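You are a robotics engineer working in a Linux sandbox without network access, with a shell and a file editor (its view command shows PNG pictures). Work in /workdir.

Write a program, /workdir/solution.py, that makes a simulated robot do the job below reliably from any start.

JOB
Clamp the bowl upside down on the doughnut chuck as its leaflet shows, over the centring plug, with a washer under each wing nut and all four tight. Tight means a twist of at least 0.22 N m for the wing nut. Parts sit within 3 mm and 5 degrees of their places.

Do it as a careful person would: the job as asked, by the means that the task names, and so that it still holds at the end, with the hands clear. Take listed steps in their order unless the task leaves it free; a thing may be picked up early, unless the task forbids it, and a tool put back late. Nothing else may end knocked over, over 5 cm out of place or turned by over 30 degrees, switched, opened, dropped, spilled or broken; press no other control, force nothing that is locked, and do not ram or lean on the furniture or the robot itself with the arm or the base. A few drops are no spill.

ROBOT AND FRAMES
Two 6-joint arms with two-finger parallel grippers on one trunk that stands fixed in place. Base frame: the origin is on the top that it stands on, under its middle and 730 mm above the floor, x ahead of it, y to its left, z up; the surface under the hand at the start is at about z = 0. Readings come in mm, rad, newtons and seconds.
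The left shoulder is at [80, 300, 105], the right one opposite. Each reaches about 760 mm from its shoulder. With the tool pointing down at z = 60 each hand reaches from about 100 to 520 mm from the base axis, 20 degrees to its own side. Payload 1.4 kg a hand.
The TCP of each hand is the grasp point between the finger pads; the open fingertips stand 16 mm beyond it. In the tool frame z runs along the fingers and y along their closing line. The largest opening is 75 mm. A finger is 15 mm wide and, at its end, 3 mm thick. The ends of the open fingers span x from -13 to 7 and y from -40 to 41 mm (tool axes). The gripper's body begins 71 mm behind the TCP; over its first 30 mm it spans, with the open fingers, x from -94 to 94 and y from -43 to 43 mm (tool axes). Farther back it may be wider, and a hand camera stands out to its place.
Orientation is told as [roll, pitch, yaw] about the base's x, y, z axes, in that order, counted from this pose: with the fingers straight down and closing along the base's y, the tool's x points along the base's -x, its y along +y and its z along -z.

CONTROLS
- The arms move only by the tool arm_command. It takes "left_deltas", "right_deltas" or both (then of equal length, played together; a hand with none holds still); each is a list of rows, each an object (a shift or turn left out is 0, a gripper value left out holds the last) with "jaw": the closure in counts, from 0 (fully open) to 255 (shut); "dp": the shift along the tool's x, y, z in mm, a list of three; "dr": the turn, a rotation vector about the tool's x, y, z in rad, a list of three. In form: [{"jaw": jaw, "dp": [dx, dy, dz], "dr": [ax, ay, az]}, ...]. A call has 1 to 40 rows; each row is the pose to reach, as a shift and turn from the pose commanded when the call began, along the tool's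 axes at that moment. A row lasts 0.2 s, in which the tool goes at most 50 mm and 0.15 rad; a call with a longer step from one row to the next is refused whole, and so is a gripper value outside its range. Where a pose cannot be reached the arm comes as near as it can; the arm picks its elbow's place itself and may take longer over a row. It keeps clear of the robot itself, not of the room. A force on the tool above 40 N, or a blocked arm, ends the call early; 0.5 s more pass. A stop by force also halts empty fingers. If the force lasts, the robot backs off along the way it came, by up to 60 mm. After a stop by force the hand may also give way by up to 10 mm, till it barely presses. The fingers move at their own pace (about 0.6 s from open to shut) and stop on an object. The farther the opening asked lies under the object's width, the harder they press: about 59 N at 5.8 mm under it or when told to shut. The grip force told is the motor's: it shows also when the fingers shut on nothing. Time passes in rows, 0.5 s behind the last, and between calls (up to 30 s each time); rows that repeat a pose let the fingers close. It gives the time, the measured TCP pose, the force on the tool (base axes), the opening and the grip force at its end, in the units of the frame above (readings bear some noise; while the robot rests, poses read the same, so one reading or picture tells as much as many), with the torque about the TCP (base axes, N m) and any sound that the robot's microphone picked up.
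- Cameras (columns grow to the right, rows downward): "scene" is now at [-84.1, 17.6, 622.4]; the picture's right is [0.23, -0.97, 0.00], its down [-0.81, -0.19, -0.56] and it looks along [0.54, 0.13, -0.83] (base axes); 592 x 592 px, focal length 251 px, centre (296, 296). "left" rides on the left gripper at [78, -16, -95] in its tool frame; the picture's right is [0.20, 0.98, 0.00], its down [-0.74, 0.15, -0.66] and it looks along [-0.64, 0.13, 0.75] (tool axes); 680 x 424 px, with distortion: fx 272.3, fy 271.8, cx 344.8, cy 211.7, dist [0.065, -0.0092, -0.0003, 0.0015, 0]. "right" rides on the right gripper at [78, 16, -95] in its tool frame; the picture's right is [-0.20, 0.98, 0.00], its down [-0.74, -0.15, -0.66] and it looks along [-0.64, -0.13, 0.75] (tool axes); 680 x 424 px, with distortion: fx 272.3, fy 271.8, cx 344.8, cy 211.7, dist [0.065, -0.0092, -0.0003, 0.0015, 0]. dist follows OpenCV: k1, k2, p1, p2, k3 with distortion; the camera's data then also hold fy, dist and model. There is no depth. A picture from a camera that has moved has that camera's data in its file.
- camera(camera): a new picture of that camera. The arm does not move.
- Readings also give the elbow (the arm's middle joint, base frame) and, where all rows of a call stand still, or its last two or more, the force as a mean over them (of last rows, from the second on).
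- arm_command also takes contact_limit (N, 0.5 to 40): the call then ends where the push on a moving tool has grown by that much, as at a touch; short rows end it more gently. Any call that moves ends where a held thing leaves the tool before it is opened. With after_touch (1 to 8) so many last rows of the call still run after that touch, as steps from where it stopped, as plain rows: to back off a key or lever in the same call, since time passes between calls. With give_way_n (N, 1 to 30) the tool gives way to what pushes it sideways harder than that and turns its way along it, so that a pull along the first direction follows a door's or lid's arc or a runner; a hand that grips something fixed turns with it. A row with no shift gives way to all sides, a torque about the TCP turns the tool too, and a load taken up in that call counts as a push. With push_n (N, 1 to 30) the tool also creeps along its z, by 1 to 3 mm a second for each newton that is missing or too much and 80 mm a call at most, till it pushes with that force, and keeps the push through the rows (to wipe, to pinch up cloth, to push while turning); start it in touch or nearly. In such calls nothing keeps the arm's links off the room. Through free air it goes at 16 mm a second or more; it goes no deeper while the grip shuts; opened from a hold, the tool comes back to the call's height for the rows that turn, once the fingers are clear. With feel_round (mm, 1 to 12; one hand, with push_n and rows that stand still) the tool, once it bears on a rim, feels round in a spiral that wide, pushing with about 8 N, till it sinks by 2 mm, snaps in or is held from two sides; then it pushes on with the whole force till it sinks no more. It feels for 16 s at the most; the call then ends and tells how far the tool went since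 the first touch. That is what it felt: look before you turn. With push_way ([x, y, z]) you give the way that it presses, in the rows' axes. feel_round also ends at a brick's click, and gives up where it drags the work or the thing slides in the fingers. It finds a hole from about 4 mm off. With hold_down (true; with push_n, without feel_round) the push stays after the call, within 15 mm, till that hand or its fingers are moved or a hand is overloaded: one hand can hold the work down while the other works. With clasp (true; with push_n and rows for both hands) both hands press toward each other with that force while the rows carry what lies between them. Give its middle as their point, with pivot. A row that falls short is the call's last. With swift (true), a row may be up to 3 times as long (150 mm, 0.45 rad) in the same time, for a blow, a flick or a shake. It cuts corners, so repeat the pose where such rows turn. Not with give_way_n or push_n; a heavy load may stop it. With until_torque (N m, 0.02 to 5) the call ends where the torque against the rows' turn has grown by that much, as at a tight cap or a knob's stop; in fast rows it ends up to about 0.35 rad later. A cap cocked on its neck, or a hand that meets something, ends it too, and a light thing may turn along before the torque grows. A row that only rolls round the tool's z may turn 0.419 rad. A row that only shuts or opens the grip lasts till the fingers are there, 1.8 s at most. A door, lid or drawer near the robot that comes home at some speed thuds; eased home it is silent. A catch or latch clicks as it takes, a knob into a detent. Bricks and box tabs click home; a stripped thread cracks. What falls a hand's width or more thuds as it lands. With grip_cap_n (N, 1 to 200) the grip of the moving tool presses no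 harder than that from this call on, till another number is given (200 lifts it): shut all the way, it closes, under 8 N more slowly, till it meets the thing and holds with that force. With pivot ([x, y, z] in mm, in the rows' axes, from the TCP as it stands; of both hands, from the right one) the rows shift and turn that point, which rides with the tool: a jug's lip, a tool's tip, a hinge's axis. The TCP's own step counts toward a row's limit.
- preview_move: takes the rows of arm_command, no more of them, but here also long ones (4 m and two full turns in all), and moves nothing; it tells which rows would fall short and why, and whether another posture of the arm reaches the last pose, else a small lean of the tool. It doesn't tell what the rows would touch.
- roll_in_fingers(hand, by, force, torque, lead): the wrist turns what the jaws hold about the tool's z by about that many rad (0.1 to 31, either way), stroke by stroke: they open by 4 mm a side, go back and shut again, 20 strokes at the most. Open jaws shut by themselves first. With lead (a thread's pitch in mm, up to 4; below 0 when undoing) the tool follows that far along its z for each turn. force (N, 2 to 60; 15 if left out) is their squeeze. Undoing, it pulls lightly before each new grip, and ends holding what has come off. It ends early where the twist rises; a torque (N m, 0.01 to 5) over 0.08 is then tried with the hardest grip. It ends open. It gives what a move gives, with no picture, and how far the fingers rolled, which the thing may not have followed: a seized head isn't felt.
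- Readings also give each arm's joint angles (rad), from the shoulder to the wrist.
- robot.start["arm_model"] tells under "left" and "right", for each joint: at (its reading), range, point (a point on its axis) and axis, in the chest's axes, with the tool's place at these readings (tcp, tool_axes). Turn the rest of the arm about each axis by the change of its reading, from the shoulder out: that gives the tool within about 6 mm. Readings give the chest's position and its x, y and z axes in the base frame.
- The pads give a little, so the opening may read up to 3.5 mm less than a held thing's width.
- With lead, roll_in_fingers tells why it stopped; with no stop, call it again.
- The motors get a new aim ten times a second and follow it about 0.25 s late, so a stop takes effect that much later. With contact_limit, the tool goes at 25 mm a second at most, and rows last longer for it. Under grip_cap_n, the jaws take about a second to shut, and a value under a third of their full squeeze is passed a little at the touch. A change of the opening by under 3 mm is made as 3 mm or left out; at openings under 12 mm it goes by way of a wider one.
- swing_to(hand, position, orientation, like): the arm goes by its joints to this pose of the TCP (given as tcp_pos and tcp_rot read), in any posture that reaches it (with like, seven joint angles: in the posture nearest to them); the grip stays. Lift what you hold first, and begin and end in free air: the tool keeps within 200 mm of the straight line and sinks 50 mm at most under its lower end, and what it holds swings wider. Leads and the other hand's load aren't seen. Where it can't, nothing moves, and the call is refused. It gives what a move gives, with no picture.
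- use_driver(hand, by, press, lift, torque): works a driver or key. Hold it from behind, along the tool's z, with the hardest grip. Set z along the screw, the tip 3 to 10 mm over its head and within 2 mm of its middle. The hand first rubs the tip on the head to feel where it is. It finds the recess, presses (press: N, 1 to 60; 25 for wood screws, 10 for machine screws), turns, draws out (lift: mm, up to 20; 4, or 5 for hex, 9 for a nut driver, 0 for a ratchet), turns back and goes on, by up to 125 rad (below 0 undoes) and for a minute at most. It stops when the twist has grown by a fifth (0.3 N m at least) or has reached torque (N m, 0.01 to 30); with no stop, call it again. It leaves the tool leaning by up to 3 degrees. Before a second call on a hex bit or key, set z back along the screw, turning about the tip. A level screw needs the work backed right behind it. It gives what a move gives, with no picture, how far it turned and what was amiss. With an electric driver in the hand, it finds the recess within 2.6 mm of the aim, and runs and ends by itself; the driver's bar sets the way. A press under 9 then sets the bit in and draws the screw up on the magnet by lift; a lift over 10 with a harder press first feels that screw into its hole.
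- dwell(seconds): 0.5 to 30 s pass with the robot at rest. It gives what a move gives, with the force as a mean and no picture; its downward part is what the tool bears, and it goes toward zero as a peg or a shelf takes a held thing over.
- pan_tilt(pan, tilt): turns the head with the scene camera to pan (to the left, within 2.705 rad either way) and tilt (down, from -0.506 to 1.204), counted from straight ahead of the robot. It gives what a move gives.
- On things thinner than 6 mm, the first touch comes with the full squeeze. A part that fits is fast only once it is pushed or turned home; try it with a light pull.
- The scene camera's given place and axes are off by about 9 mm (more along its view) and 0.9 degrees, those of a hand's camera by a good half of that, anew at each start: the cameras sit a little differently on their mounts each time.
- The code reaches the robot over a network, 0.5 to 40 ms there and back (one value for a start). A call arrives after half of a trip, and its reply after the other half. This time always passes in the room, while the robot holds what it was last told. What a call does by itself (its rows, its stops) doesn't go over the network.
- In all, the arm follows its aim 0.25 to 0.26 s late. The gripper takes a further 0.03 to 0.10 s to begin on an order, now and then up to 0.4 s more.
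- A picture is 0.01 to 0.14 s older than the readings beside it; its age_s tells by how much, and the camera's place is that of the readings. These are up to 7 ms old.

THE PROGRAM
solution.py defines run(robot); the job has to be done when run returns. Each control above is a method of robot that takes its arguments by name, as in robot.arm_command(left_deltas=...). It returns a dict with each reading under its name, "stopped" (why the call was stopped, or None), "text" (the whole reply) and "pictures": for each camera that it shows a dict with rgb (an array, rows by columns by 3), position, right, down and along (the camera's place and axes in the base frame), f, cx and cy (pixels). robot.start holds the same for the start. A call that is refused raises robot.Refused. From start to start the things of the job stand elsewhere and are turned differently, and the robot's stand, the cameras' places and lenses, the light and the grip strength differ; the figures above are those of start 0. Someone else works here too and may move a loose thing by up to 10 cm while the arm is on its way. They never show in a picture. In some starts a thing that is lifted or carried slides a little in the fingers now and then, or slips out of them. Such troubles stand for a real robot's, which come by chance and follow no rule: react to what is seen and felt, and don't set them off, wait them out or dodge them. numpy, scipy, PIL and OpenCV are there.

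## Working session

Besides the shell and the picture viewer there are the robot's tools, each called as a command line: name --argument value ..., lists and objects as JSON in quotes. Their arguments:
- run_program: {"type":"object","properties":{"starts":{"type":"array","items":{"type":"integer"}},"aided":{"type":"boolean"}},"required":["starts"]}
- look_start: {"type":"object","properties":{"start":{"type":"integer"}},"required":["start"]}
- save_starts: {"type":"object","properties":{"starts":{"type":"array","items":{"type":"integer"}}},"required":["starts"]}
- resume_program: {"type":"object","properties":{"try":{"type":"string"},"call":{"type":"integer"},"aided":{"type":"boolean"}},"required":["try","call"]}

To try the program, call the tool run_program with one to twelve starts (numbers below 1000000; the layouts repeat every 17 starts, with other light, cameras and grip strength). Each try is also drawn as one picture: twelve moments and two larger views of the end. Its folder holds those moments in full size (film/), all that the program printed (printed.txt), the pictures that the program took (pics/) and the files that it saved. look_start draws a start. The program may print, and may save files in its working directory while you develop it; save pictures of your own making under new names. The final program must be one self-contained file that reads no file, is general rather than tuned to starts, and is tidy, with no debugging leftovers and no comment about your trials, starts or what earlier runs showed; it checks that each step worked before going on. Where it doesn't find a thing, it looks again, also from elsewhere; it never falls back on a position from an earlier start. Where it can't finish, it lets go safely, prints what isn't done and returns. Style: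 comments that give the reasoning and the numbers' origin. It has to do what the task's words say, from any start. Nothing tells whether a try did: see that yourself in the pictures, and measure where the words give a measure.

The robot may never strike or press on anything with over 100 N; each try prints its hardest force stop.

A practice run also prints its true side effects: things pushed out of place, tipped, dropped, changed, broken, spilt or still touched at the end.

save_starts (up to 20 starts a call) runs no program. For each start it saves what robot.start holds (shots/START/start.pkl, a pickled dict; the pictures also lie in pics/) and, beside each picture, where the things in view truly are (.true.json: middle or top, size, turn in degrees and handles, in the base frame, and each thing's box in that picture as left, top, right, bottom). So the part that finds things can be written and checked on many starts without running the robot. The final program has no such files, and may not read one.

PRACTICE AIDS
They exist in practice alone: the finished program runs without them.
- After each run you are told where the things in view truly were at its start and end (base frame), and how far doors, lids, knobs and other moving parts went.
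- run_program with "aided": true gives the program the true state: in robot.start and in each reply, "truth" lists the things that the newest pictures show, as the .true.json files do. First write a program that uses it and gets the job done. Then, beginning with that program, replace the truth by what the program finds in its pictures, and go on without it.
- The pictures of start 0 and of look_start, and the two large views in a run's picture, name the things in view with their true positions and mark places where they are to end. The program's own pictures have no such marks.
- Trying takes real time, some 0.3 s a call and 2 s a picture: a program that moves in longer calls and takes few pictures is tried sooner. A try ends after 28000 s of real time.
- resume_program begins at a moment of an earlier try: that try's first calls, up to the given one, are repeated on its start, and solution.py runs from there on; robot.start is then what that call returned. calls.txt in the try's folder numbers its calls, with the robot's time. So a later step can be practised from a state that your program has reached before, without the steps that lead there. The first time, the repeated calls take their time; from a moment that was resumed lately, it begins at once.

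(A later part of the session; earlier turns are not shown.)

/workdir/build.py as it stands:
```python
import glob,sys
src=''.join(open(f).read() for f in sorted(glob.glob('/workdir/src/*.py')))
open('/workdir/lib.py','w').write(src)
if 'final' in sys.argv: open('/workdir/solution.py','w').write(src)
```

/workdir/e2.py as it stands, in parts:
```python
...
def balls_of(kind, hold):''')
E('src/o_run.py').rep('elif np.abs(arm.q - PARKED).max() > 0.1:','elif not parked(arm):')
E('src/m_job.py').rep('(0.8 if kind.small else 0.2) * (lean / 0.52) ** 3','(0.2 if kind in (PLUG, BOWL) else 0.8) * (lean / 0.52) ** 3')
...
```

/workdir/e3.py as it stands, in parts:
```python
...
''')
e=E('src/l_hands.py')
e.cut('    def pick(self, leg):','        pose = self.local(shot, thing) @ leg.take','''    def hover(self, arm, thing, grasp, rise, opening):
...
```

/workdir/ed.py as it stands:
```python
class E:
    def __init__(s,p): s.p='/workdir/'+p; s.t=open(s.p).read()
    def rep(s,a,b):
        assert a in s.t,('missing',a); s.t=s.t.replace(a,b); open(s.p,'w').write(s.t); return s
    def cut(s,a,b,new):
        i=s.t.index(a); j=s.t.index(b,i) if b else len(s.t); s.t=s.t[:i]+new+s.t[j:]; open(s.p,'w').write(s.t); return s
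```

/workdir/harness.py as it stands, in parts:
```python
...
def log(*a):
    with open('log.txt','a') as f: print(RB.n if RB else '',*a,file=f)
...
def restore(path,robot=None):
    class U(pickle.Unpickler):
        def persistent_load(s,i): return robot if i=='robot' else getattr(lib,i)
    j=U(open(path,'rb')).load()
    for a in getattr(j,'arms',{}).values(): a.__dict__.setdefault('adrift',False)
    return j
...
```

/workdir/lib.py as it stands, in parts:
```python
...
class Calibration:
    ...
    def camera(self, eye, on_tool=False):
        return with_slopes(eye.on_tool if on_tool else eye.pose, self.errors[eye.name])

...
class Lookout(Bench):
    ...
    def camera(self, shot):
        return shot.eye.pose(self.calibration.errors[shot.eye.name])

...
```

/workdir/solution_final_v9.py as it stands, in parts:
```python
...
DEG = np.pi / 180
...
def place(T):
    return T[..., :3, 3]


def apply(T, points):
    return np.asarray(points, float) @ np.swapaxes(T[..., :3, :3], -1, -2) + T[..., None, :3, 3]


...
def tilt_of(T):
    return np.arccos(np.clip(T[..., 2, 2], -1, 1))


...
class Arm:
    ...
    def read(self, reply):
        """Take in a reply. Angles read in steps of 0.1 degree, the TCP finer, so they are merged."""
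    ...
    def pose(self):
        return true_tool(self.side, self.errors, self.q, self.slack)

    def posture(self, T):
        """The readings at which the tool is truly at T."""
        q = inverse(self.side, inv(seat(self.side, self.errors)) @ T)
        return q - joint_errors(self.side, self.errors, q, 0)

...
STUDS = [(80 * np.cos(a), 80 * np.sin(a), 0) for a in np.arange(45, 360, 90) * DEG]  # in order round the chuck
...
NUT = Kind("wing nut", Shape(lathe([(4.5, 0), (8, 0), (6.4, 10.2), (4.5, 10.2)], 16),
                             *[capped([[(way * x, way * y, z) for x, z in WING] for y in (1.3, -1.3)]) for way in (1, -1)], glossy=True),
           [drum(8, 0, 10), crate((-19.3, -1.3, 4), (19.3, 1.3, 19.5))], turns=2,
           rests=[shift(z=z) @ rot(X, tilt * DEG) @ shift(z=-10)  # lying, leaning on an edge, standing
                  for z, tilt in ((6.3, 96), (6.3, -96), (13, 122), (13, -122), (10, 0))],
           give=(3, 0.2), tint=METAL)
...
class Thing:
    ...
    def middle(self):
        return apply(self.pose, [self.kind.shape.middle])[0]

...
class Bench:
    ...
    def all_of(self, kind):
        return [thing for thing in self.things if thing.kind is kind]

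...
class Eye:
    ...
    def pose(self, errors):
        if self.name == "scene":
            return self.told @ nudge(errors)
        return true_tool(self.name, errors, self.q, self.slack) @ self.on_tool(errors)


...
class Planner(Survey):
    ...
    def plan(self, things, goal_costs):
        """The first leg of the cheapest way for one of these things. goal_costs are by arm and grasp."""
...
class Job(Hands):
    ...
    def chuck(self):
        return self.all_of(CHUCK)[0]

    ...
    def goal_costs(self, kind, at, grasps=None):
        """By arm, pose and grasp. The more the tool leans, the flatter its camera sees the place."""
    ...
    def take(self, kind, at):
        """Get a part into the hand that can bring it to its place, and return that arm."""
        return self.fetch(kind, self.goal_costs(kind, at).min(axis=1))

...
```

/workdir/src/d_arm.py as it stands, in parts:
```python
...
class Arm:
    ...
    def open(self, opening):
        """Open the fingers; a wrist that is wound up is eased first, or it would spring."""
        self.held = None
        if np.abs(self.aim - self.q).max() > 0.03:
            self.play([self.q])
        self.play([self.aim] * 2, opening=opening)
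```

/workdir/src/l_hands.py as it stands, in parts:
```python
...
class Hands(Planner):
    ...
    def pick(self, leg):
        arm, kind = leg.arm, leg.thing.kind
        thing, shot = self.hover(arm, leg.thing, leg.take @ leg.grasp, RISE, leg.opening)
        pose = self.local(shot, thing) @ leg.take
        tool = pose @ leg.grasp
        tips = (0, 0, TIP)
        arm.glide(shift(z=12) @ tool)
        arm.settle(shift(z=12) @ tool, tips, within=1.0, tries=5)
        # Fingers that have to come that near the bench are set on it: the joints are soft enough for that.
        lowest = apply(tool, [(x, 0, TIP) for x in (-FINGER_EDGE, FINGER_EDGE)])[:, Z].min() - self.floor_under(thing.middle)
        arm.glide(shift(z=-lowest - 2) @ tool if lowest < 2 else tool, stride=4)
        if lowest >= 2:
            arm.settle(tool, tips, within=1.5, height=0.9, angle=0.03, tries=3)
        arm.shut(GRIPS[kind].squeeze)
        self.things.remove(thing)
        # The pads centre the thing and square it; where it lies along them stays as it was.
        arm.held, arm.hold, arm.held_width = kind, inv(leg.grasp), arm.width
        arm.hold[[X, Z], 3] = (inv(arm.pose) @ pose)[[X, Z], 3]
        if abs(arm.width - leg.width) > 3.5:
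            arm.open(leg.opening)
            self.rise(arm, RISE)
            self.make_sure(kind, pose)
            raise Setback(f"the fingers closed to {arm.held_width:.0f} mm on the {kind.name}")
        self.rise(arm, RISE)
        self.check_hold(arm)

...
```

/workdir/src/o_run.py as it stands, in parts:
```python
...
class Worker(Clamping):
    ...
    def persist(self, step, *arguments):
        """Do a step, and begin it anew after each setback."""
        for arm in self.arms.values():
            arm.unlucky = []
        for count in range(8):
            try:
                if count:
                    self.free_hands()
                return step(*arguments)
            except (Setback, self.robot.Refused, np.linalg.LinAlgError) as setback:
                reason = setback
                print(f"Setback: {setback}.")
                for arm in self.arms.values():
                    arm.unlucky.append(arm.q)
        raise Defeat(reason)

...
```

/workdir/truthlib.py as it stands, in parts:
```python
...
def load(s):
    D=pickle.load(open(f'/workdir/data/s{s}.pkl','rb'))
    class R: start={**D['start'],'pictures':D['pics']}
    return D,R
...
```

View /workdir/view/c.png

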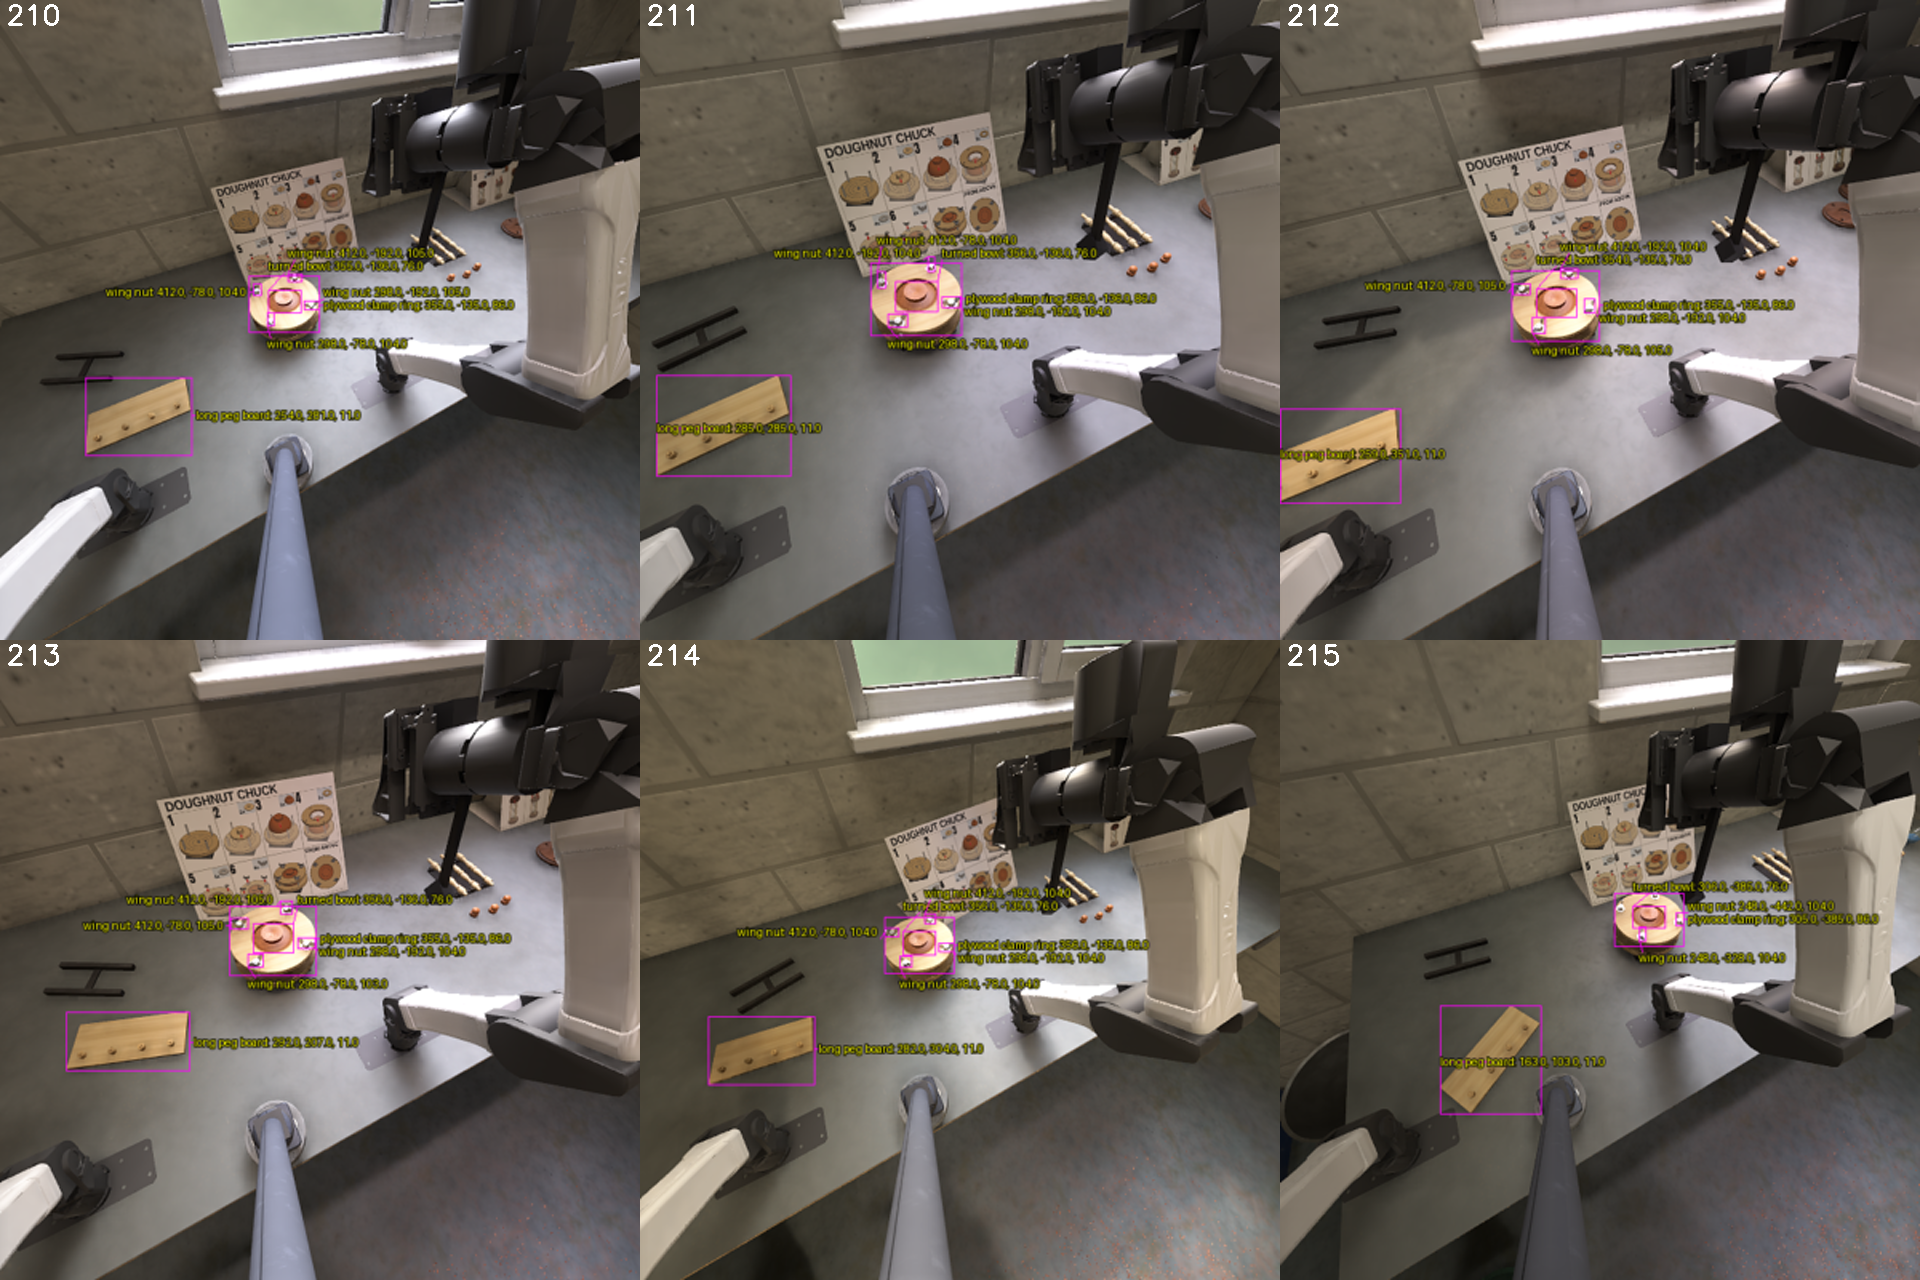

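run_program --starts '[216,231]'

```text
start 216: the program ran to its end; ended at 1775 s after 958 calls; force stops 0; side effects: none; picture: runs/080_start216/film.png
truly, at the start (base frame, mm): centring plug middle [256.0, -329.0, 13.0], turned -101.0 degrees; turned bowl middle [418.0, -280.0, 28.0], turned -83.0 degrees; plywood clamp ring middle [506.0, 214.0, 22.0], turned -126.0 degrees; steel washer middle [268.0, 420.0, 19.0], turned -86.0 degrees; steel washer middle [271.0, 364.0, 19.0], turned -86.0 degrees; steel washer middle [275.0, 308.0, 19.0], turned -86.0 degrees; steel washer middle [279.0, 253.0, 19.0], turned -86.0 degrees; wing nut middle [160.0, 138.0, 6.0], turned -58.0 degrees; wing nut middle [336.0, 301.0, 13.0], turned 45.0 degrees; wing nut middle [159.0, 18.0, 6.0], turned 4.0 degrees; ring rest middle [484.0, 243.0, 8.0], turned -59.0 degrees; long peg board middle [297.0, 338.0, 11.0], turned -86.0 degrees; chuck leaflet middle [621.0, -247.0, 133.0], turned -89.0 degrees; turned spindle middle [413.0, -700.0, 21.0], turned -90.0 degrees; acorn finial middle [267.0, -686.0, 13.0], turned -90.0 degrees
truly, at the end (base frame, mm): turned bowl middle [356.0, -135.0, 76.0], turned -8.0 degrees; plywood clamp ring middle [356.0, -135.0, 86.0], turned 180.0 degrees; steel washer middle [299.0, -192.0, 93.0], turned -120.0 degrees; steel washer middle [412.0, -79.0, 93.0], turned 165.0 degrees; steel washer middle [299.0, -79.0, 92.0], turned -150.0 degrees; steel washer middle [412.0, -192.0, 93.0], turned -135.0 degrees; wing nut middle [298.0, -78.0, 104.0], turned 125.0 degrees; wing nut middle [298.0, -192.0, 104.0], turned -52.0 degrees; wing nut middle [412.0, -192.0, 105.0], turned 102.0 degrees; wing nut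 middle [412.0, -78.0, 104.0], turned 126.0 degrees; long peg board middle [295.0, 337.0, 11.0], turned -86.0 degrees
Done: finding the chuck.
Done: calibrating the left arm.
Done: calibrating the right arm.
Done: fitting the plug.
Done: fitting the bowl.
Done: fitting the ring.
Done: fitting washer 1.
Done: fitting washer 2.
Done: fitting washer 3.
Done: fitting washer 4.
Done: fitting the wing nuts.
Setback: the fingers have slipped off the wing nut.
Done: tightening the wing nuts.
Done: taking the hands away.
The bowl is clamped and all four wing nuts are tight.

start 231: the program ran to its end; ended at 1924 s after 964 calls; force stops 0; side effects: none; picture: runs/080_start231/film.png
truly, at the start (base frame, mm): centring plug middle [153.0, -88.0, 13.0], turned -59.0 degrees; turned bowl middle [311.0, -406.0, 28.0], turned 10.0 degrees; plywood clamp ring middle [561.0, 319.0, 16.0], turned 178.0 degrees; steel washer middle [269.0, 390.0, 19.0], turned -97.0 degrees; steel washer middle [263.0, 335.0, 19.0], turned -97.0 degrees; steel washer middle [256.0, 279.0, 19.0], turned -97.0 degrees; steel washer middle [250.0, 223.0, 19.0], turned -97.0 degrees; wing nut middle [233.0, 458.0, 6.0], turned -46.0 degrees; wing nut middle [283.0, 461.0, 6.0], turned 114.0 degrees; wing nut middle [172.0, 224.0, 6.0], turned -38.0 degrees; wing nut middle [530.0, 135.0, 6.0], turned 174.0 degrees; chuck leaflet middle [575.0, -366.0, 133.0], turned -79.0 degrees; long peg board middle [283.0, 304.0, 11.0], turned -97.0 degrees; turned spindle middle [413.0, -700.0, 21.0], turned -90.0 degrees; acorn finial middle [267.0, -686.0, 13.0], turned -90.0 degrees
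truly, at the end (base frame, mm): turned bowl middle [355.0, -136.0, 76.0], turned 70.0 degrees; plywood clamp ring middle [356.0, -135.0, 86.0], turned 90.0 degrees; steel washer middle [299.0, -78.0, 93.0], turned -165.0 degrees; steel washer middle [299.0, -191.0, 94.0], turned 134.0 degrees; steel washer middle [411.0, -192.0, 93.0], turned -119.0 degrees; steel washer middle [412.0, -79.0, 92.0], turned 105.0 degrees; wing nut middle [412.0, -78.0, 103.0], turned 80.0 degrees; wing nut middle [298.0, -192.0, 105.0], turned -152.0 degrees; wing nut middle [298.0, -78.0, 104.0], turned -103.0 degrees; wing nut middle [412.0, -192.0, 104.0], turned 12.0 degrees; long peg board middle [283.0, 304.0, 11.0], turned -96.0 degrees
Done: finding the chuck.
Done: calibrating the left arm.
Done: calibrating the right arm.
Done: fitting the plug.
Done: fitting the bowl.
Done: fitting the ring.
Done: fitting washer 1.
Done: fitting washer 2.
Done: fitting washer 3.
Done: fitting washer 4.
Setback: the fingers closed to 0 mm on the wing nut.
Setback: the fingers closed to 0 mm on the wing nut.
Done: fitting the wing nuts.
Done: tightening the wing nuts.
Done: taking the hands away.
The bowl is clamped and all four wing nuts are tight.
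```

```bash
cd /workdir; python3 - <<'EOF'
import json,glob,numpy as np
R='runs/080_start231'; prev=0;k=0
for f in sorted(glob.glob(R+'/pics/*.json'),key=lambda f:int(f.split('/')[-1].split('_')[0])):
    n=int(f.split('/')[-1].split('_')[0]); dn=n-prev; prev=n
    if not 270<n<800: continue
    if 'scene' in f: print(n,'scene',end=' | '); continue
    d=json.load(open(f)); s=1 if 'right' in f else -1
    M=np.c_[[-0.20*s,0.98,0],[-0.74,-0.15*s,-0.66],[-0.64,-0.13*s,0.75]]; T=np.c_[d['right'],d['down'],d['along']]@M.T; tip=np.array(d['position'])-T@[78,16*s,-111]
    if np.hypot(tip[0]-355,tip[1]+135)<130: continue
    k+=1; print(f"{n}+{dn} {'lr'[s>0]} {tip.round(0).astype(int)} {np.degrees(np.arccos(-T[2,2])):.0f}",end='\n' if k%4==0 else ' | ')
EOF
```

```text
275+5 l [234 459  43] 43 | 283+8 l [288  38  51] 36 | 288+5 l [289  38  52] 35 | 290+2 l [311 100  70] 21
293+3 r [291  51  50] 19 | 317+3 l [486 -37 199] 38 | 363+2 l [528 138  39] 35 | 373+10 l [188  55  54] 36
378+5 l [186  55  51] 36 | 381+3 l [198  98  83] 14 | 384+3 r [186  70  50] 5 | 404+3 r [ 487 -198  214] 39
446+4 r [166 234  58] 39 | 457+11 l [216 237  76] 19 | 465+8 r [164 237  57] 36 | 480+15 l [191 242  80] 26
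482+2 l [230 146  75] 11 | 484+2 l [186 231  62] 13 | 503+2 l [ 201 -145  182] 28 | 505+2 l [523  33 161] 27
509+4 r [ 262 -340  140] 20 | 511+2 r [ 502 -618   72] 25 | 513+2 r [ 414 -801   94] 34 | 516+3 l [165  94 219] 35
518+2 l [193 168  84] 20 | 521+3 l [248 224  77] 5 | 524+3 r [183 227  54] 45 | 531+7 r [182  68  59] 36
536+5 r [182  67  56] 35 | 538+2 r [207  82  84] 35 | 540+2 r [188  65  51] 4 | 560+2 r [314 -10 186] 28
614+3 l [288 461  42] 3 | 621+7 l [284  44  39] 4 | 626+5 l [284  44  41] 3 | 628+2 l [240  58  85] 20
632+4 r [283  45  51] 46 | 638+6 r [120  89  56] 36 | 643+5 r [120  90  58] 36 | 645+2 r [152  87  84] 31
647+2 r [124  89  51] 7 | 
```

```bash
cd /workdir; python3 - <<'EOF'
import cv2,glob,numpy as np
out=[]
for n in (446,457,465,480,482,484,518,521,524):
    f=glob.glob(f'runs/080_start231/pics/{n}_*.png')[0]; im=cv2.imread(f)[::-1,::-1].copy(); cv2.putText(im,f.split('/')[-1][:-4],(6,22),0,0.7,(0,255,255),2); out.append(im)
cv2.imwrite('view/c.png',np.vstack([np.hstack(out[i:i+3]) for i in (0,3,6)]))
EOF
cat src/k_plan.py | sed -n 1,206p
```

```text
# ---------------------------------------------------------------- choosing hands and grasps

# A place to put a thing or to take it from: its poses there, how high the hand comes straight down,
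# and the cost of each pose.
Stop = collections.namedtuple("Stop", "poses rise extra")
Leg = collections.namedtuple("Leg", "arm thing take grasp width opening put")  # put: None for the thing's own place
Push = collections.namedtuple("Push", "arm thing start end move")  # the tool's poses in the thing's frame; its shift
Rake = collections.namedtuple("Rake", "kind move")
STRIDE = 15 * DEG
ROUND = rot(Z, -STRIDE * np.arange(24))  # clockwise from above, as a nut goes on
FINELY_ROUND = rot(Z, -STRIDE / 3 * np.arange(72))
RISE = 40.0
RELAY = 2.5  # the cost of putting a thing down on the way; a lean of 30 degrees costs 0.5 at each end

# Where shut fingertips can push a thing along: the radius of a knob or rim, and the height of what they slide on.
RIMS = {PLUG: [(16, 8), (54, 0)], BOWL: [(24, 44), (62, 0)], RING: [(95, 0)], WASHER: [(12, 0)], NUT: [(10, 0), (19, 0)]}
FINGERTIPS = np.array([(x, y, TIP) for x in (-FINGER_EDGE - 2, FINGER_EDGE) for y in (-3, 3)])
RUN_UP = 7.0  # they come down so far behind it
# What lies beyond the fingers' reach is raked in with the ring. Its edge comes down so far behind a knob's axis,
# and passes at this height, 3 mm over the knob's foot.
KNOBS = {PLUG: (16, 11), BOWL: (24.5, 47)}
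RAKE_RUN_UP = 14.0
RING_EDGE = (95, 0, RING_THICKNESS)


def alike(kind):
    """The turns of a thing that change nothing."""
    return ROUND[::24 // kind.turns] if kind.turns else ROUND


def lowered(kind, poses, height=0.0):
    """Poses shifted so that the thing's lowest point is at that height."""
    return shift(z=height - apply(poses, kind.shape.corners)[..., Z].min(axis=-1)) @ poses


class Planner(Survey):
    """Finds the cheapest way to bring a thing to its place, if need be by putting it down and taking it anew."""

    def costs(self, arm, tools, rise, opening, but=None):
        """The cost of coming straight down to each tool pose; infinite where it cannot be done."""
        cost = np.full(tools.shape[:-2], np.inf)
        lean = np.pi - tilt_of(tools)
        near = (lean < np.where(tools[..., Z, 3] > 150, 120, 88) * DEG) & (np.linalg.norm(place(tools) - place(SHOULDER[arm.side]), axis=-1) < 790)
        q = arm.posture(np.stack([tools[near], shift(z=rise) @ tools[near]]))
        room = room_left(q).min(axis=0)
        # A thing never lies in the fingers quite as planned, so there is some leeway once it is held.
        leeway = arm.held is not None
        near[near] = fine = room > 0.04 - 0.025 * leeway
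        if fine.any():
            q, opening = q[0, fine], np.broadcast_to(opening, near.shape)[near]
            centres, radii = arm_balls(arm.side, arm.links(q), opening)
            # The fingertips may touch what they stand over; the bulkier a part, the farther it has to stay off.
            clear = distance_to(self.obstacles(arm, but), centres + 3.5 * UP) - 1.35 * radii
            bulk = clear[:, radii > 4].min(axis=1)
            own = own_clearance(arm.side, q, opening)
            # What went wrong in one posture is tried again in another, if there is one.
            unlucky = sum(3 * np.exp(-np.sum((q - past) ** 2, axis=1) / 0.4 ** 2) for past in arm.unlucky)
            cost[near] = np.where((clear.min(axis=1) > -3 * leeway) & (own > -3), 0.03 / room[fine] + 3 / (np.abs(bulk) + 2) + unlucky
                                  + 0.5 * np.maximum(10 - own, 0) + 0.5 * (lean[near] / 0.52) ** 2, np.inf)
        return cost

    def table(self, kind, stop, grasps=None, but=None):
        """Costs by arm, pose and grasp; of all the kind's grasps, unless others are given."""
        grip = GRIPS[kind]
        grasps, opening = (grip.grasps, grip.openings) if grasps is None else (grasps, grip.opening)
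        tools = stop.poses[:, None] @ grasps
        return np.array([self.costs(arm, tools, stop.rise, opening, but) + np.reshape(stop.extra, (-1, 1))
                         for arm in self.arms.values()])

    def beyond_bench(self, spots):
        """How far spots may be off the top. It is convex, so it lies under all between the things and the robot's feet."""
        known = [place(thing.guess)[:2] for thing in self.calibration.spans if isinstance(thing, Thing) and thing.sights]
        bounds = ConvexHull(known + [place(T)[:2] for T in SHOULDER.values()]).equations
        return (spots[..., :2] @ bounds[:, :2].T + bounds[:, 2]).max(axis=-1)

    def free_spots(self, kind, count):
        """Roomy spots on the bench."""
        spots = np.array(list(itertools.product(range(130, 640, 20), range(-500, 501, 20), [0.0])))
        room = np.minimum.reduce([distance_to(self.obstacles(top=False), spots + 5 * UP),
                                  20 - self.beyond_bench(spots) + kind.shape.radius,
                                  *[np.linalg.norm(spots - place(T) * [1, 1, 0], axis=1) - 130 for T in SHOULDER.values()]])
        merit, chosen = np.minimum(room - kind.shape.radius, 70) - 0.08 * np.abs(spots[:, Y]), []
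        merit[room < kind.shape.radius + 10] = -np.inf
        while len(chosen) < count and merit.max() > -np.inf:
            chosen.append(spots[np.argmax(merit)])
            merit[np.linalg.norm(spots - chosen[-1], axis=1) < (70 if kind.small else 45)] = -np.inf
        return chosen

    def hubs(self, kind, count):
        """Ways to rest a thing on the bench, as pairs of stops: to put it there, and to take it again."""
        pairs = []
        for spot in self.free_spots(kind, count):
            for turn in kind.headings(2 * STRIDE):
                upright = shift(*spot) @ turn @ alike(kind)
                if kind is WASHER:  # the fingertips may stand out below it
                    pairs.append([Stop(shift(z=4) @ upright, RISE, 0), Stop(upright, RISE, 0)])
                    continue
                if kind is not NUT:
                    pairs.append([Stop(upright, RISE, 0)] * 2)
                    continue
                # No hand can turn a nut by the 96 degrees from lying to standing without meeting the
                # bench, but a nut that is let go up to 24 degrees askew falls back on its foot.
                tilts = np.repeat([-24, -16, -8, 0, 8, 16, 24], 2) * DEG
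                askew = lowered(NUT, np.tile(upright, (7, 1, 1)) @ rot(X, tilts))
                pairs.append([Stop(askew, RISE, 8 * tilts ** 2), Stop(upright, RISE, 0)])
                pairs += [[Stop(shift(*spot) @ turn @ rest @ alike(NUT), RISE, 0)] * 2 for rest in NUT.rests[:2]]
        return pairs

    def plan(self, things, goal_costs):
        """The first leg of the cheapest way for one of these things. goal_costs are by arm and grasp."""
        kind = things[0].kind
        grip, arms = GRIPS[kind], list(self.arms.values())
        # Pads that close on the flat ends of a lying nut's boss turn it square, so they may come askew.
        skews = (0, 20, -20) if kind is NUT else (0,)
        turns = np.concatenate([alike(kind) @ shift(z=6) @ rot(Y, skew * DEG) @ shift(z=-6) for skew in skews])
        takes = np.array([self.table(kind, Stop(thing.pose @ turns, RISE, 0), but=thing) for thing in things])
        takes[:, :, len(alike(kind)):] += np.where(grip.widths == BOSS, 1, np.inf)
        for count in (0, 8, 40):
            hubs = self.hubs(kind, count)
            onward = goal_costs[None]
            if hubs:
                puts = [self.table(kind, put) for put, _ in hubs]
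                down = np.array([table.min(axis=1) for table in puts])
                up = np.array([(table if put is take else self.table(kind, take)).min(axis=1)
                               for table, (put, take) in zip(puts, hubs)])
                for _ in range(3):
                    value = RELAY + (up + onward.min(axis=0) + grip.costs).min(axis=(1, 2))
                    onward = np.vstack([goal_costs[None], down + value[:, None, None]])
            total = takes + onward.min(axis=0)[:, None] + grip.costs
            which, a, turn, g = np.unravel_index(np.argmin(total), total.shape)
            if total.min() < (np.inf if count else 2 * RELAY):
                hub = np.argmin(onward[:, a, g]) - 1
                put = None if hub < 0 else hubs[hub][0].poses[np.argmin(puts[hub][a, :, g])]
                return Leg(arms[a], things[which], turns[turn], grip.grasps[g], grip.widths[g], grip.openings[g], put)
        return self.plan_push(things, onward.min(axis=0) + grip.costs)

    def way_to_push(self, thing, move, count):
        """The best of so many random ways to set the shut fingertips behind a thing and push it along, or None.

        Rolled about the fingers, the hand has its camera at the side and can lean farther than for a grasp.
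        """
        def touching(turns, spots):
            corners = apply(turns, FINGERTIPS)
            return shift(*(spots - corners[np.arange(len(turns)), corners[..., Z].argmin(axis=1)]).T) @ turns

        # Friction keeps the fingertips in their place on a rim that they meet up to 25 degrees aslant.
        yaw, lean, roll, aslant = self.rng.uniform((-180, -30, -105, -25), (180, 86, 105, 25), (count, 4)).T * DEG
        turns = pointing(yaw, lean) @ rot(Z, roll)
        radius, height = self.rng.choice(RIMS[thing.kind], count).T
        spots = thing.middle * [1, 1, 0] + place(rot(Z, heading(move) + aslant) @ shift(-radius - 2, 0, height))
        starts, options = touching(turns, spots), [(np.inf, None)]
        for arm in self.arms.values():
            first = (self.costs(arm, starts, 20, 0) + self.costs(arm, shift(*-RUN_UP * unit(move)) @ starts, 20, 0, thing)
                     + 8 * aslant ** 2)
            k = np.repeat(np.argsort(first)[:20], 50)
            # In a narrow place the hand has to swing round the fingertips on the way.
            swings = self.rng.normal(0, (0, 0, 0, 0.08, 0.08, 0.16), (len(k), 6))
            ends, middles = (touching(nudge(share * swings) @ turns[k], spots[k] + share * move) for share in (1, 0.5))
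            costs = first[k] + sum(self.costs(arm, tools, 20, 0, thing) for tools in (middles, ends)) + 3 * np.linalg.norm(swings, axis=1)
            best = np.argmin(costs)
            options.append((costs[best], Push(arm, thing, *inv(thing.pose) @ [starts[k[best]], ends[best]], move)))
        return min(options, key=lambda option: option[0])[1]

    def ways_to_rake(self, leg, grasps=None):
        """Poses of the ring standing behind a knob, its top toward it and leaning over it, and their costs by arm, pose and grasp.

        Hanging from a level hand like a hoe, the ring reaches 50 mm farther than the fingers do, and the hand passes over the studs.
        """
        thing, ring = self.all_of(leg.kind)[0], self.all_of(RING)
        radius, height = KNOBS[leg.kind]
        tilts = np.arange(0, 25, 6) * DEG
        starts = (shift(*thing.middle[:2], height) @ rot(Z, heading(leg.move)) @ shift(-radius - RAKE_RUN_UP)
                  @ rot(Y, np.pi / 2 + tilts) @ inv(shift(*RING_EDGE)))
        ends = shift(*leg.move + RAKE_RUN_UP * unit(leg.move)) @ starts
        balls = balls_of(RING, np.eye(4))
        obstacles = HEAD_POST + self.walls() + [o for other in self.things if other not in [thing, *ring] for o in other.obstacles()]
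        room = (distance_to(obstacles, apply(np.linspace(starts, ends, 5), balls[:, :3])) - balls[:, 3]).min(axis=(0, 2))
        extra = np.repeat(np.where(room > 3, 20 / np.abs(room), np.inf), len(ROUND))
        starts, ends = ((poses[:, None] @ ROUND).reshape(-1, 4, 4) for poses in (starts, ends))
        return starts, sum(self.table(RING, Stop(poses, RISE, extra), grasps) for poses in (starts, ends)) / 2

    def plan_push(self, things, onward):
        """No hand can take these things where they lie: find a way to push one along the bench to where one can."""
        kind, options = things[0].kind, []
        foot = 12 if kind is NUT else kind.solids[0][1][X]
        fineness = 1 if kind.small else 2  # a large thing has less choice
        for thing, way in itertools.product(things, rot(Z, np.arange(0, 2 * np.pi, STRIDE / fineness))[:, :3, X]):
            ends = [(np.inf, thing, way)]
            for length in range(24, 125, 12 // fineness):
                path = thing.middle * [1, 1, 0] + np.linspace(0, length, 8)[:, None] * way + 5 * UP
                room = distance_to(self.obstacles(but=thing, top=False), path) - foot
                if (self.floor_under(thing.middle) == 0 and room.min() > min(room[0], 3) - 2
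                        and self.beyond_bench(path[-1]) < max(25, foot - 10)):
                    takes = self.table(kind, Stop(shift(*length * way) @ thing.pose @ alike(kind), RISE, 0), but=thing)
                    ends.append(((takes + onward[:, None]).min() + length / 100, thing, length * way))
            options.append(min(ends, key=lambda end: end[0]))
        options = sorted((option for option in options if option[0] < np.inf), key=lambda option: option[0])
        for count, (_, thing, move) in itertools.product((10000, 80000), options):
            push = self.way_to_push(thing, move, count)
            if push:
                return push
            if kind in KNOBS and self.ways_to_rake(Rake(kind, move))[1].min() < np.inf:
                return Rake(kind, move)
        raise Setback(f"no way to bring the {kind.name} to its place")
```

View /workdir/view/c.png

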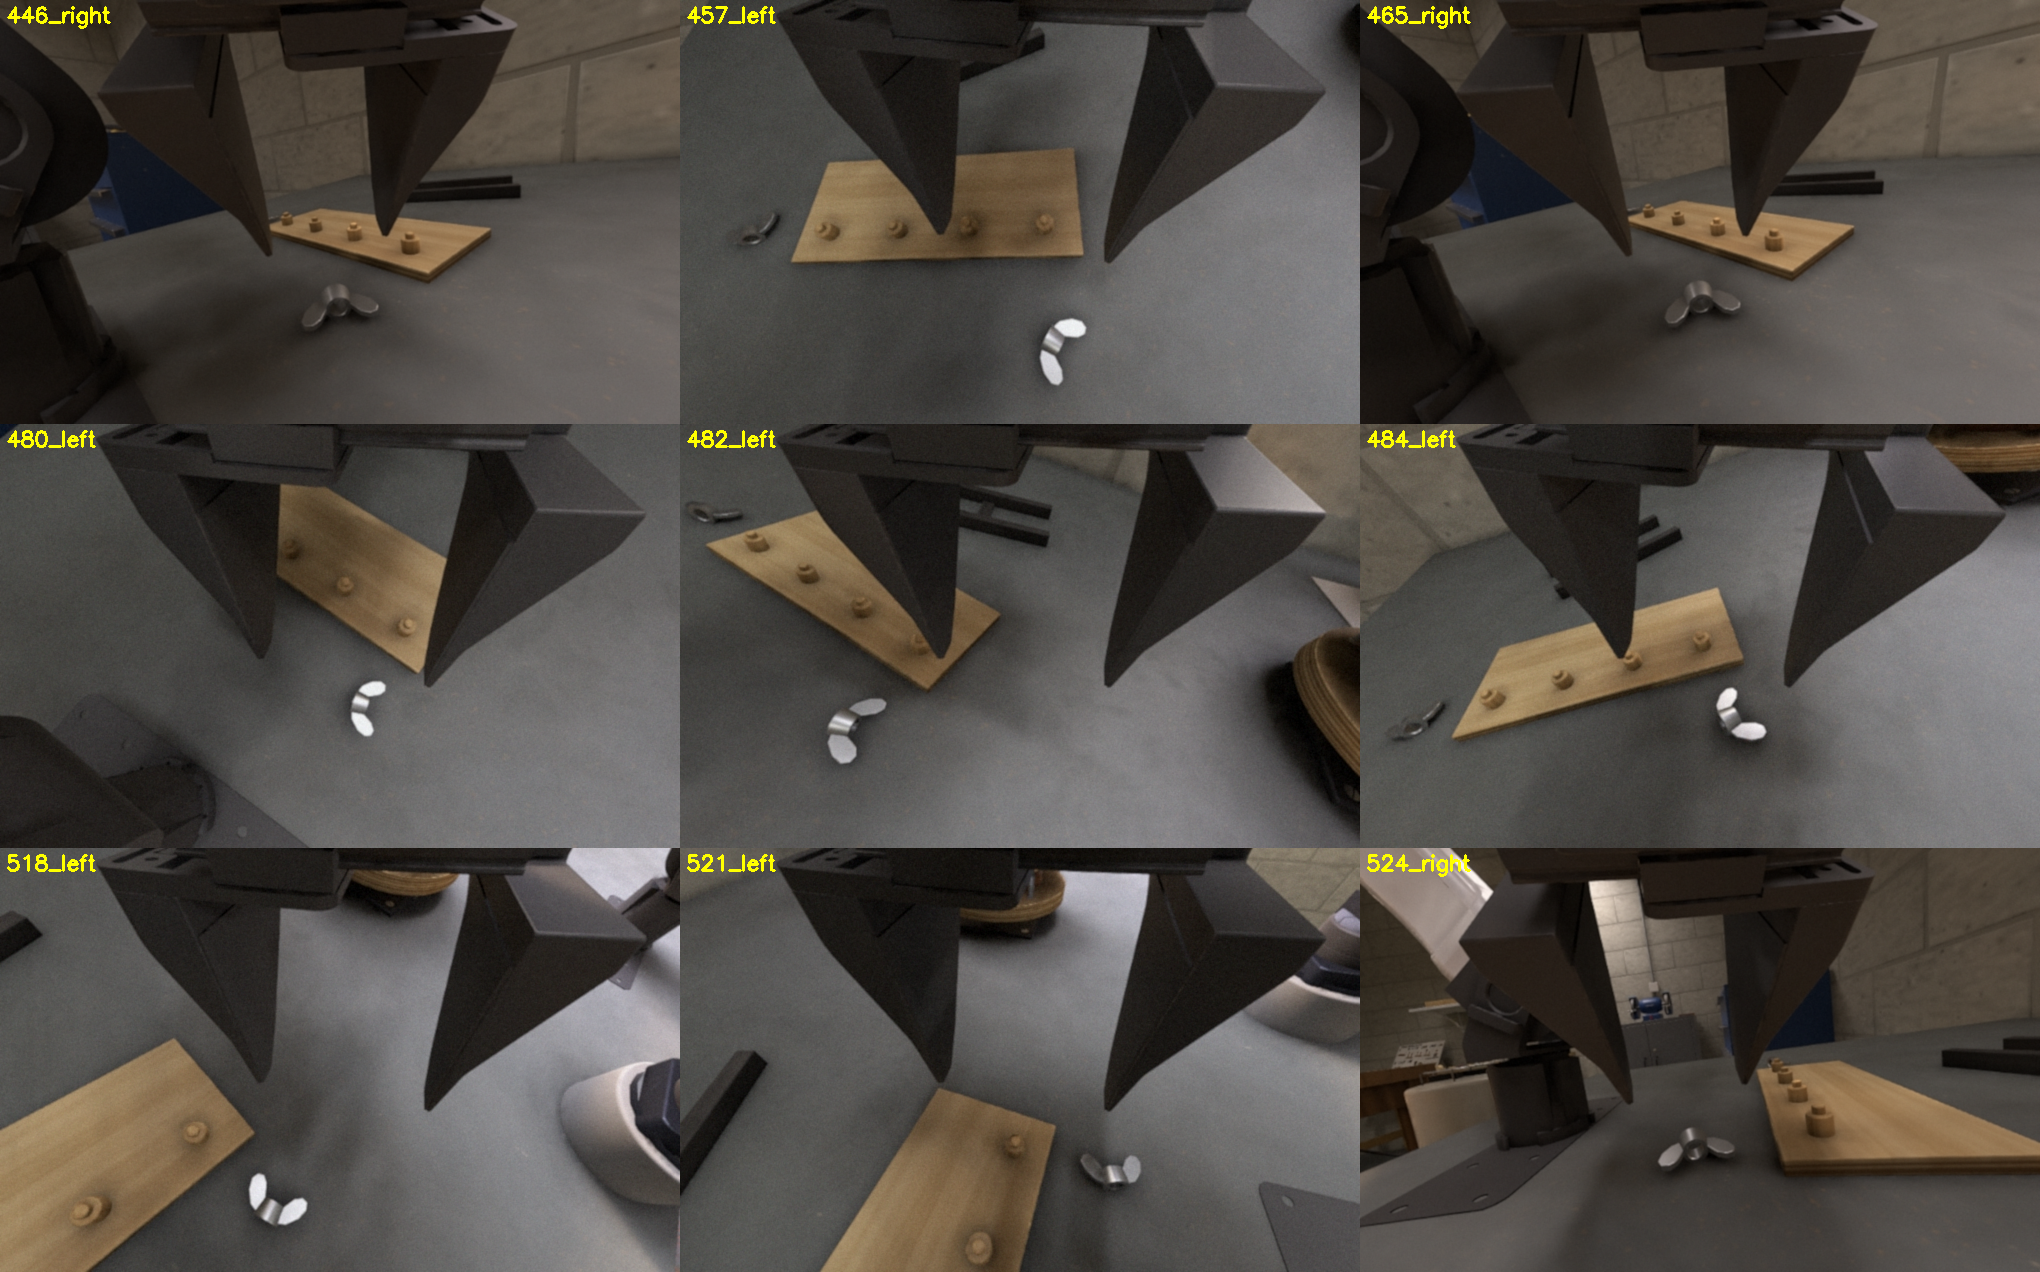

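```bash
cd /workdir; python3 - <<'EOF'
import glob
R='runs/080_start231'
calls=[l.split() for l in open(R+'/calls.txt')]
pics=sorted(int(f.split('/')[-1].split('_')[0]) for f in glob.glob(R+'/pics/*.json') if 'scene' not in f)
cams=[int(c[0]) for c in calls if c[3]=='camera']
allp=sorted({int(f.split('/')[-1].split('_')[0]) for f in glob.glob(R+'/pics/*.json')})
print(len(cams),len(allp),allp[:8],cams[:8])
k=len(allp)-len(cams)
m={p:c for p,c in zip(allp[k:],cams)}
print({p:m[p] for p in (446,457,465,480,524,531)})
for c in calls[m[446]-3:m[480]]: print(c[0],c[1],c[3],end=' | ')
EOF
cat > solution.py <<'EOF'
def run(robot):
    print(robot.start["text"][:1500])
    robot.camera(camera="right")
    robot.camera(camera="left")
EOF
```

```text
161 162 [0, 5, 7, 10, 13, 16, 18, 21] [4, 6, 8, 10, 12, 14, 16, 18]
{446: 404, 457: 415, 465: 422, 480: 437, 524: 478, 531: 485}
402 897.4 arm_command | 403 898.7 arm_command | 404 898.8 camera | 405 900.4 arm_command | 406 901.1 arm_command | 407 901.9 arm_command | 408 902.8 arm_command | 409 903.5 swing_to | 410 907.7 arm_command | 411 909.0 arm_command | 412 910.4 arm_command | 413 915.2 arm_command | 414 918.3 arm_command | 415 918.4 camera | 416 920.1 arm_command | 417 921.5 arm_command | 418 928.1 arm_command | 419 929.0 arm_command | 420 934.0 arm_command | 421 934.9 arm_command | 422 934.9 camera | 423 936.4 arm_command | 424 937.1 arm_command | 425 937.9 arm_command | 426 938.6 arm_command | 427 939.4 arm_command | 428 940.5 arm_command | 429 941.3 swing_to | 430 945.4 arm_command | 431 946.7 arm_command | 432 948.1 arm_command | 433 953.1 arm_command | 434 954.0 arm_command | 435 957.4 arm_command | 436 958.3 arm_command | 437 958.3 camera | 
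```

resume_program --try "080_start231" --call 408

```text
start 231: the program ran to its end; ended at 903 s after 2 calls; force stops 0; side effects: none; picture: runs/081_start231/film.png
truly, at the start (base frame, mm): centring plug middle [153.0, -88.0, 13.0], turned -59.0 degrees; turned bowl middle [311.0, -406.0, 28.0], turned 10.0 degrees; plywood clamp ring middle [561.0, 319.0, 16.0], turned 178.0 degrees; steel washer middle [269.0, 390.0, 19.0], turned -97.0 degrees; steel washer middle [263.0, 335.0, 19.0], turned -97.0 degrees; steel washer middle [256.0, 279.0, 19.0], turned -97.0 degrees; steel washer middle [250.0, 223.0, 19.0], turned -97.0 degrees; wing nut middle [233.0, 458.0, 6.0], turned -46.0 degrees; wing nut middle [283.0, 461.0, 6.0], turned 114.0 degrees; wing nut middle [172.0, 224.0, 6.0], turned -38.0 degrees; wing nut middle [530.0, 135.0, 6.0], turned 174.0 degrees; chuck leaflet middle [575.0, -366.0, 133.0], turned -79.0 degrees; long peg board middle [283.0, 304.0, 11.0], turned -97.0 degrees; turned spindle middle [413.0, -700.0, 21.0], turned -90.0 degrees; acorn finial middle [267.0, -686.0, 13.0], turned -90.0 degrees
truly, at the end (base frame, mm): plywood clamp ring middle [356.0, -135.0, 86.0], turned 90.0 degrees; steel washer middle [412.0, -78.0, 92.0], turned 106.0 degrees; wing nut middle [412.0, -78.0, 104.0], turned 172.0 degrees; wing nut middle [283.0, 461.0, 6.0], turned 114.0 degrees; wing nut middle [172.0, 224.0, 6.0], turned -38.0 degrees; wing nut middle [412.0, -192.0, 105.0], turned -99.0 degrees; long peg board middle [283.0, 304.0, 11.0], turned -96.0 degrees; ring rest middle [470.0, 287.0, 8.0], turned -73.0 degrees
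time_s: 902.8
left_tcp_pos: [244.2, 300.4, 409.8]
left_tcp_rot: [0.0, -1.147, 0.004]
left_wrist_force: [0.7, -0.2, -1.1]
left_moment: [-0.02, -0.02, 0.0]
left_gripper_width: 74.7
left_finger_force: 0.1
left_joint angles: [-0.002, -0.599, 0.0, 1.3, 1.293, 1.571, 0.0]
left_elbow: [-68.8, 300.0, 322.9]
right_tcp_pos: [158.5, 224.3, 36.8]
right_tcp_rot: [0.051, -0.702, 0.893]
right_wrist_force: [-0.1, 0.5, 1.7]
right_moment: [-0.04, 0.07, 0.01]
right_gripper_width: 52.5
right_finger_force: 0.0
right_joint angles: [1.443, 0.639, 0.0, 1.436, 0.419, 1.869, 0.431]
right_elbow: [82.0, -124.0, 316.8]
right hand out of reach, approached as far as the arm can: row 2 (row 2: the arm would meet the robot's body; short by 3.0 mm and 0.0 rad)
right joints allow a turn about the tool's z of: [1.571, 0.0]
chest position: [-0.1, -0.1, 105.2]
chest axes: [[1.0, 0.0, 0.0], [0.0, 1.0, 0.0], [0.0, 0.0, 1.0]]
head pan, tilt: [-0.449, 0.949]
```

```bash
cd /workdir; cp solution_final_v9.py solution.py; python3 - <<'EOF'
from ed import E
E('src/l_hands.py').rep('''        if abs(arm.width - leg.width) > 3.5:
''','''        if abs(arm.width - leg.width) > 3.5:
            # Near the robot's body the controller may hold the hand back, and would do so again in this posture.
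            arm.unlucky.append(arm.q)
''')
E('src/o_run.py').rep('for count in range(8):','for count in range(12):')
EOF
python3 build.py; ls -d runs/*start44; grep "MARK" runs/*start44/log.txt | grep "washer 4"; cat > t81.py <<'EOF'
from harness import *
import glob,re
run=glob.glob('runs/*start44')[-1]
n=re.search(r'(\d+) MARK next \d+ after fitting washer 4',open(run+'/log.txt').read())[1]
j=restore(f'{run}/st/mark{n}.pkl'); j.__class__=Worker
l,r=j.arms.values(); l.other,r.other=r,l
print([(place(t.pose).round(),) for t in j.all_of(NUT)])
nut=min(j.all_of(NUT),key=lambda t:np.hypot(*(t.middle[:2]-(172,224))))
for at in STUDS:
    l.unlucky=[];r.unlucky=[]; g=j.goal_costs(NUT,at).min(axis=1); print('stud',apply(j.chuck.pose,[at])[0].round())
    for k in range(4):
        leg=j.plan([nut],g)
        if not isinstance(leg,Leg): print('  ',type(leg).__name__); break
        T=nut.pose@leg.take@leg.grasp; q=leg.arm.posture(T)
        print('  ',k,leg.arm.side,f'lean {180-tilt_of(T)/DEG:.0f} w {leg.width} relay {leg.put is not None}',q.round(2)); leg.arm.unlucky.append(q)
EOF
timeout 400 python3 t81.py
```

```text
runs/070_start44
373 MARK next 10 after fitting washer 4 robot 882s cpu 3s
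[(array([243., 465.,   7.]),), (array([276., 456.,   7.]),), (array([179., 231.,   5.]),), (array([530., 124.,   6.]),)]
stud [298. -80.  -0.]
   0 right lean 35 w 37.8 relay True [1.44 0.69 1.37 0.48 0.28 0.44]
   1 left lean 3 w 37.8 relay True [-0.37 -0.44  2.6   0.99 -0.05 -1.32]
   2 left lean 15 w 37.8 relay True [-0.6  -0.46  2.6   1.05  0.27  1.6 ]
   3 right lean 19 w 37.8 relay True [1.39 0.98 0.77 1.04 0.14 0.45]
stud [ 298. -193.   -1.]
   0 right lean 35 w 37.8 relay True [1.44 0.69 1.37 0.48 0.28 0.44]
   1 left lean 3 w 37.8 relay True [-0.37 -0.44  2.6   0.99 -0.05 -1.32]
   2 left lean 15 w 37.8 relay True [-0.6  -0.46  2.6   1.05  0.27  1.6 ]
   3 right lean 19 w 37.8 relay True [1.39 0.98 0.77 1.04 0.14 0.45]
stud [ 411. -193.   -1.]
   0 right lean 35 w 37.8 relay True [1.44 0.69 1.37 0.48 0.28 0.44]
   1 left lean 3 w 37.8 relay True [-0.37 -0.44  2.6   0.99 -0.05 -1.32]
   2 left lean 15 w 37.8 relay True [-0.6  -0.46  2.6   1.05  0.27  1.6 ]
   3 right lean 19 w 37.8 relay True [1.39 0.98 0.77 1.04 0.14 0.45]
stud [412. -80.  -1.]
   0 right lean 35 w 37.8 relay True [1.44 0.69 1.37 0.48 0.28 0.44]
   1 left lean 3 w 37.8 relay True [-0.37 -0.44  2.6   0.99 -0.05 -1.32]
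   2 left lean 15 w 37.8 relay True [-0.6  -0.46  2.6   1.05  0.27  1.6 ]
   3 right lean 19 w 37.8 relay True [1.39 0.98 0.77 1.04 0.14 0.45]
```

```bash
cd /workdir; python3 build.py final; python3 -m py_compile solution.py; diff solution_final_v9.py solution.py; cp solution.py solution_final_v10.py
```

```text
1937a1938,1939
>             # Near the robot's body the controller may hold the hand back, and would do so again in this posture.
>             arm.unlucky.append(arm.q)
2574c2576
<         for count in range(8):
---
>         for count in range(12):
```

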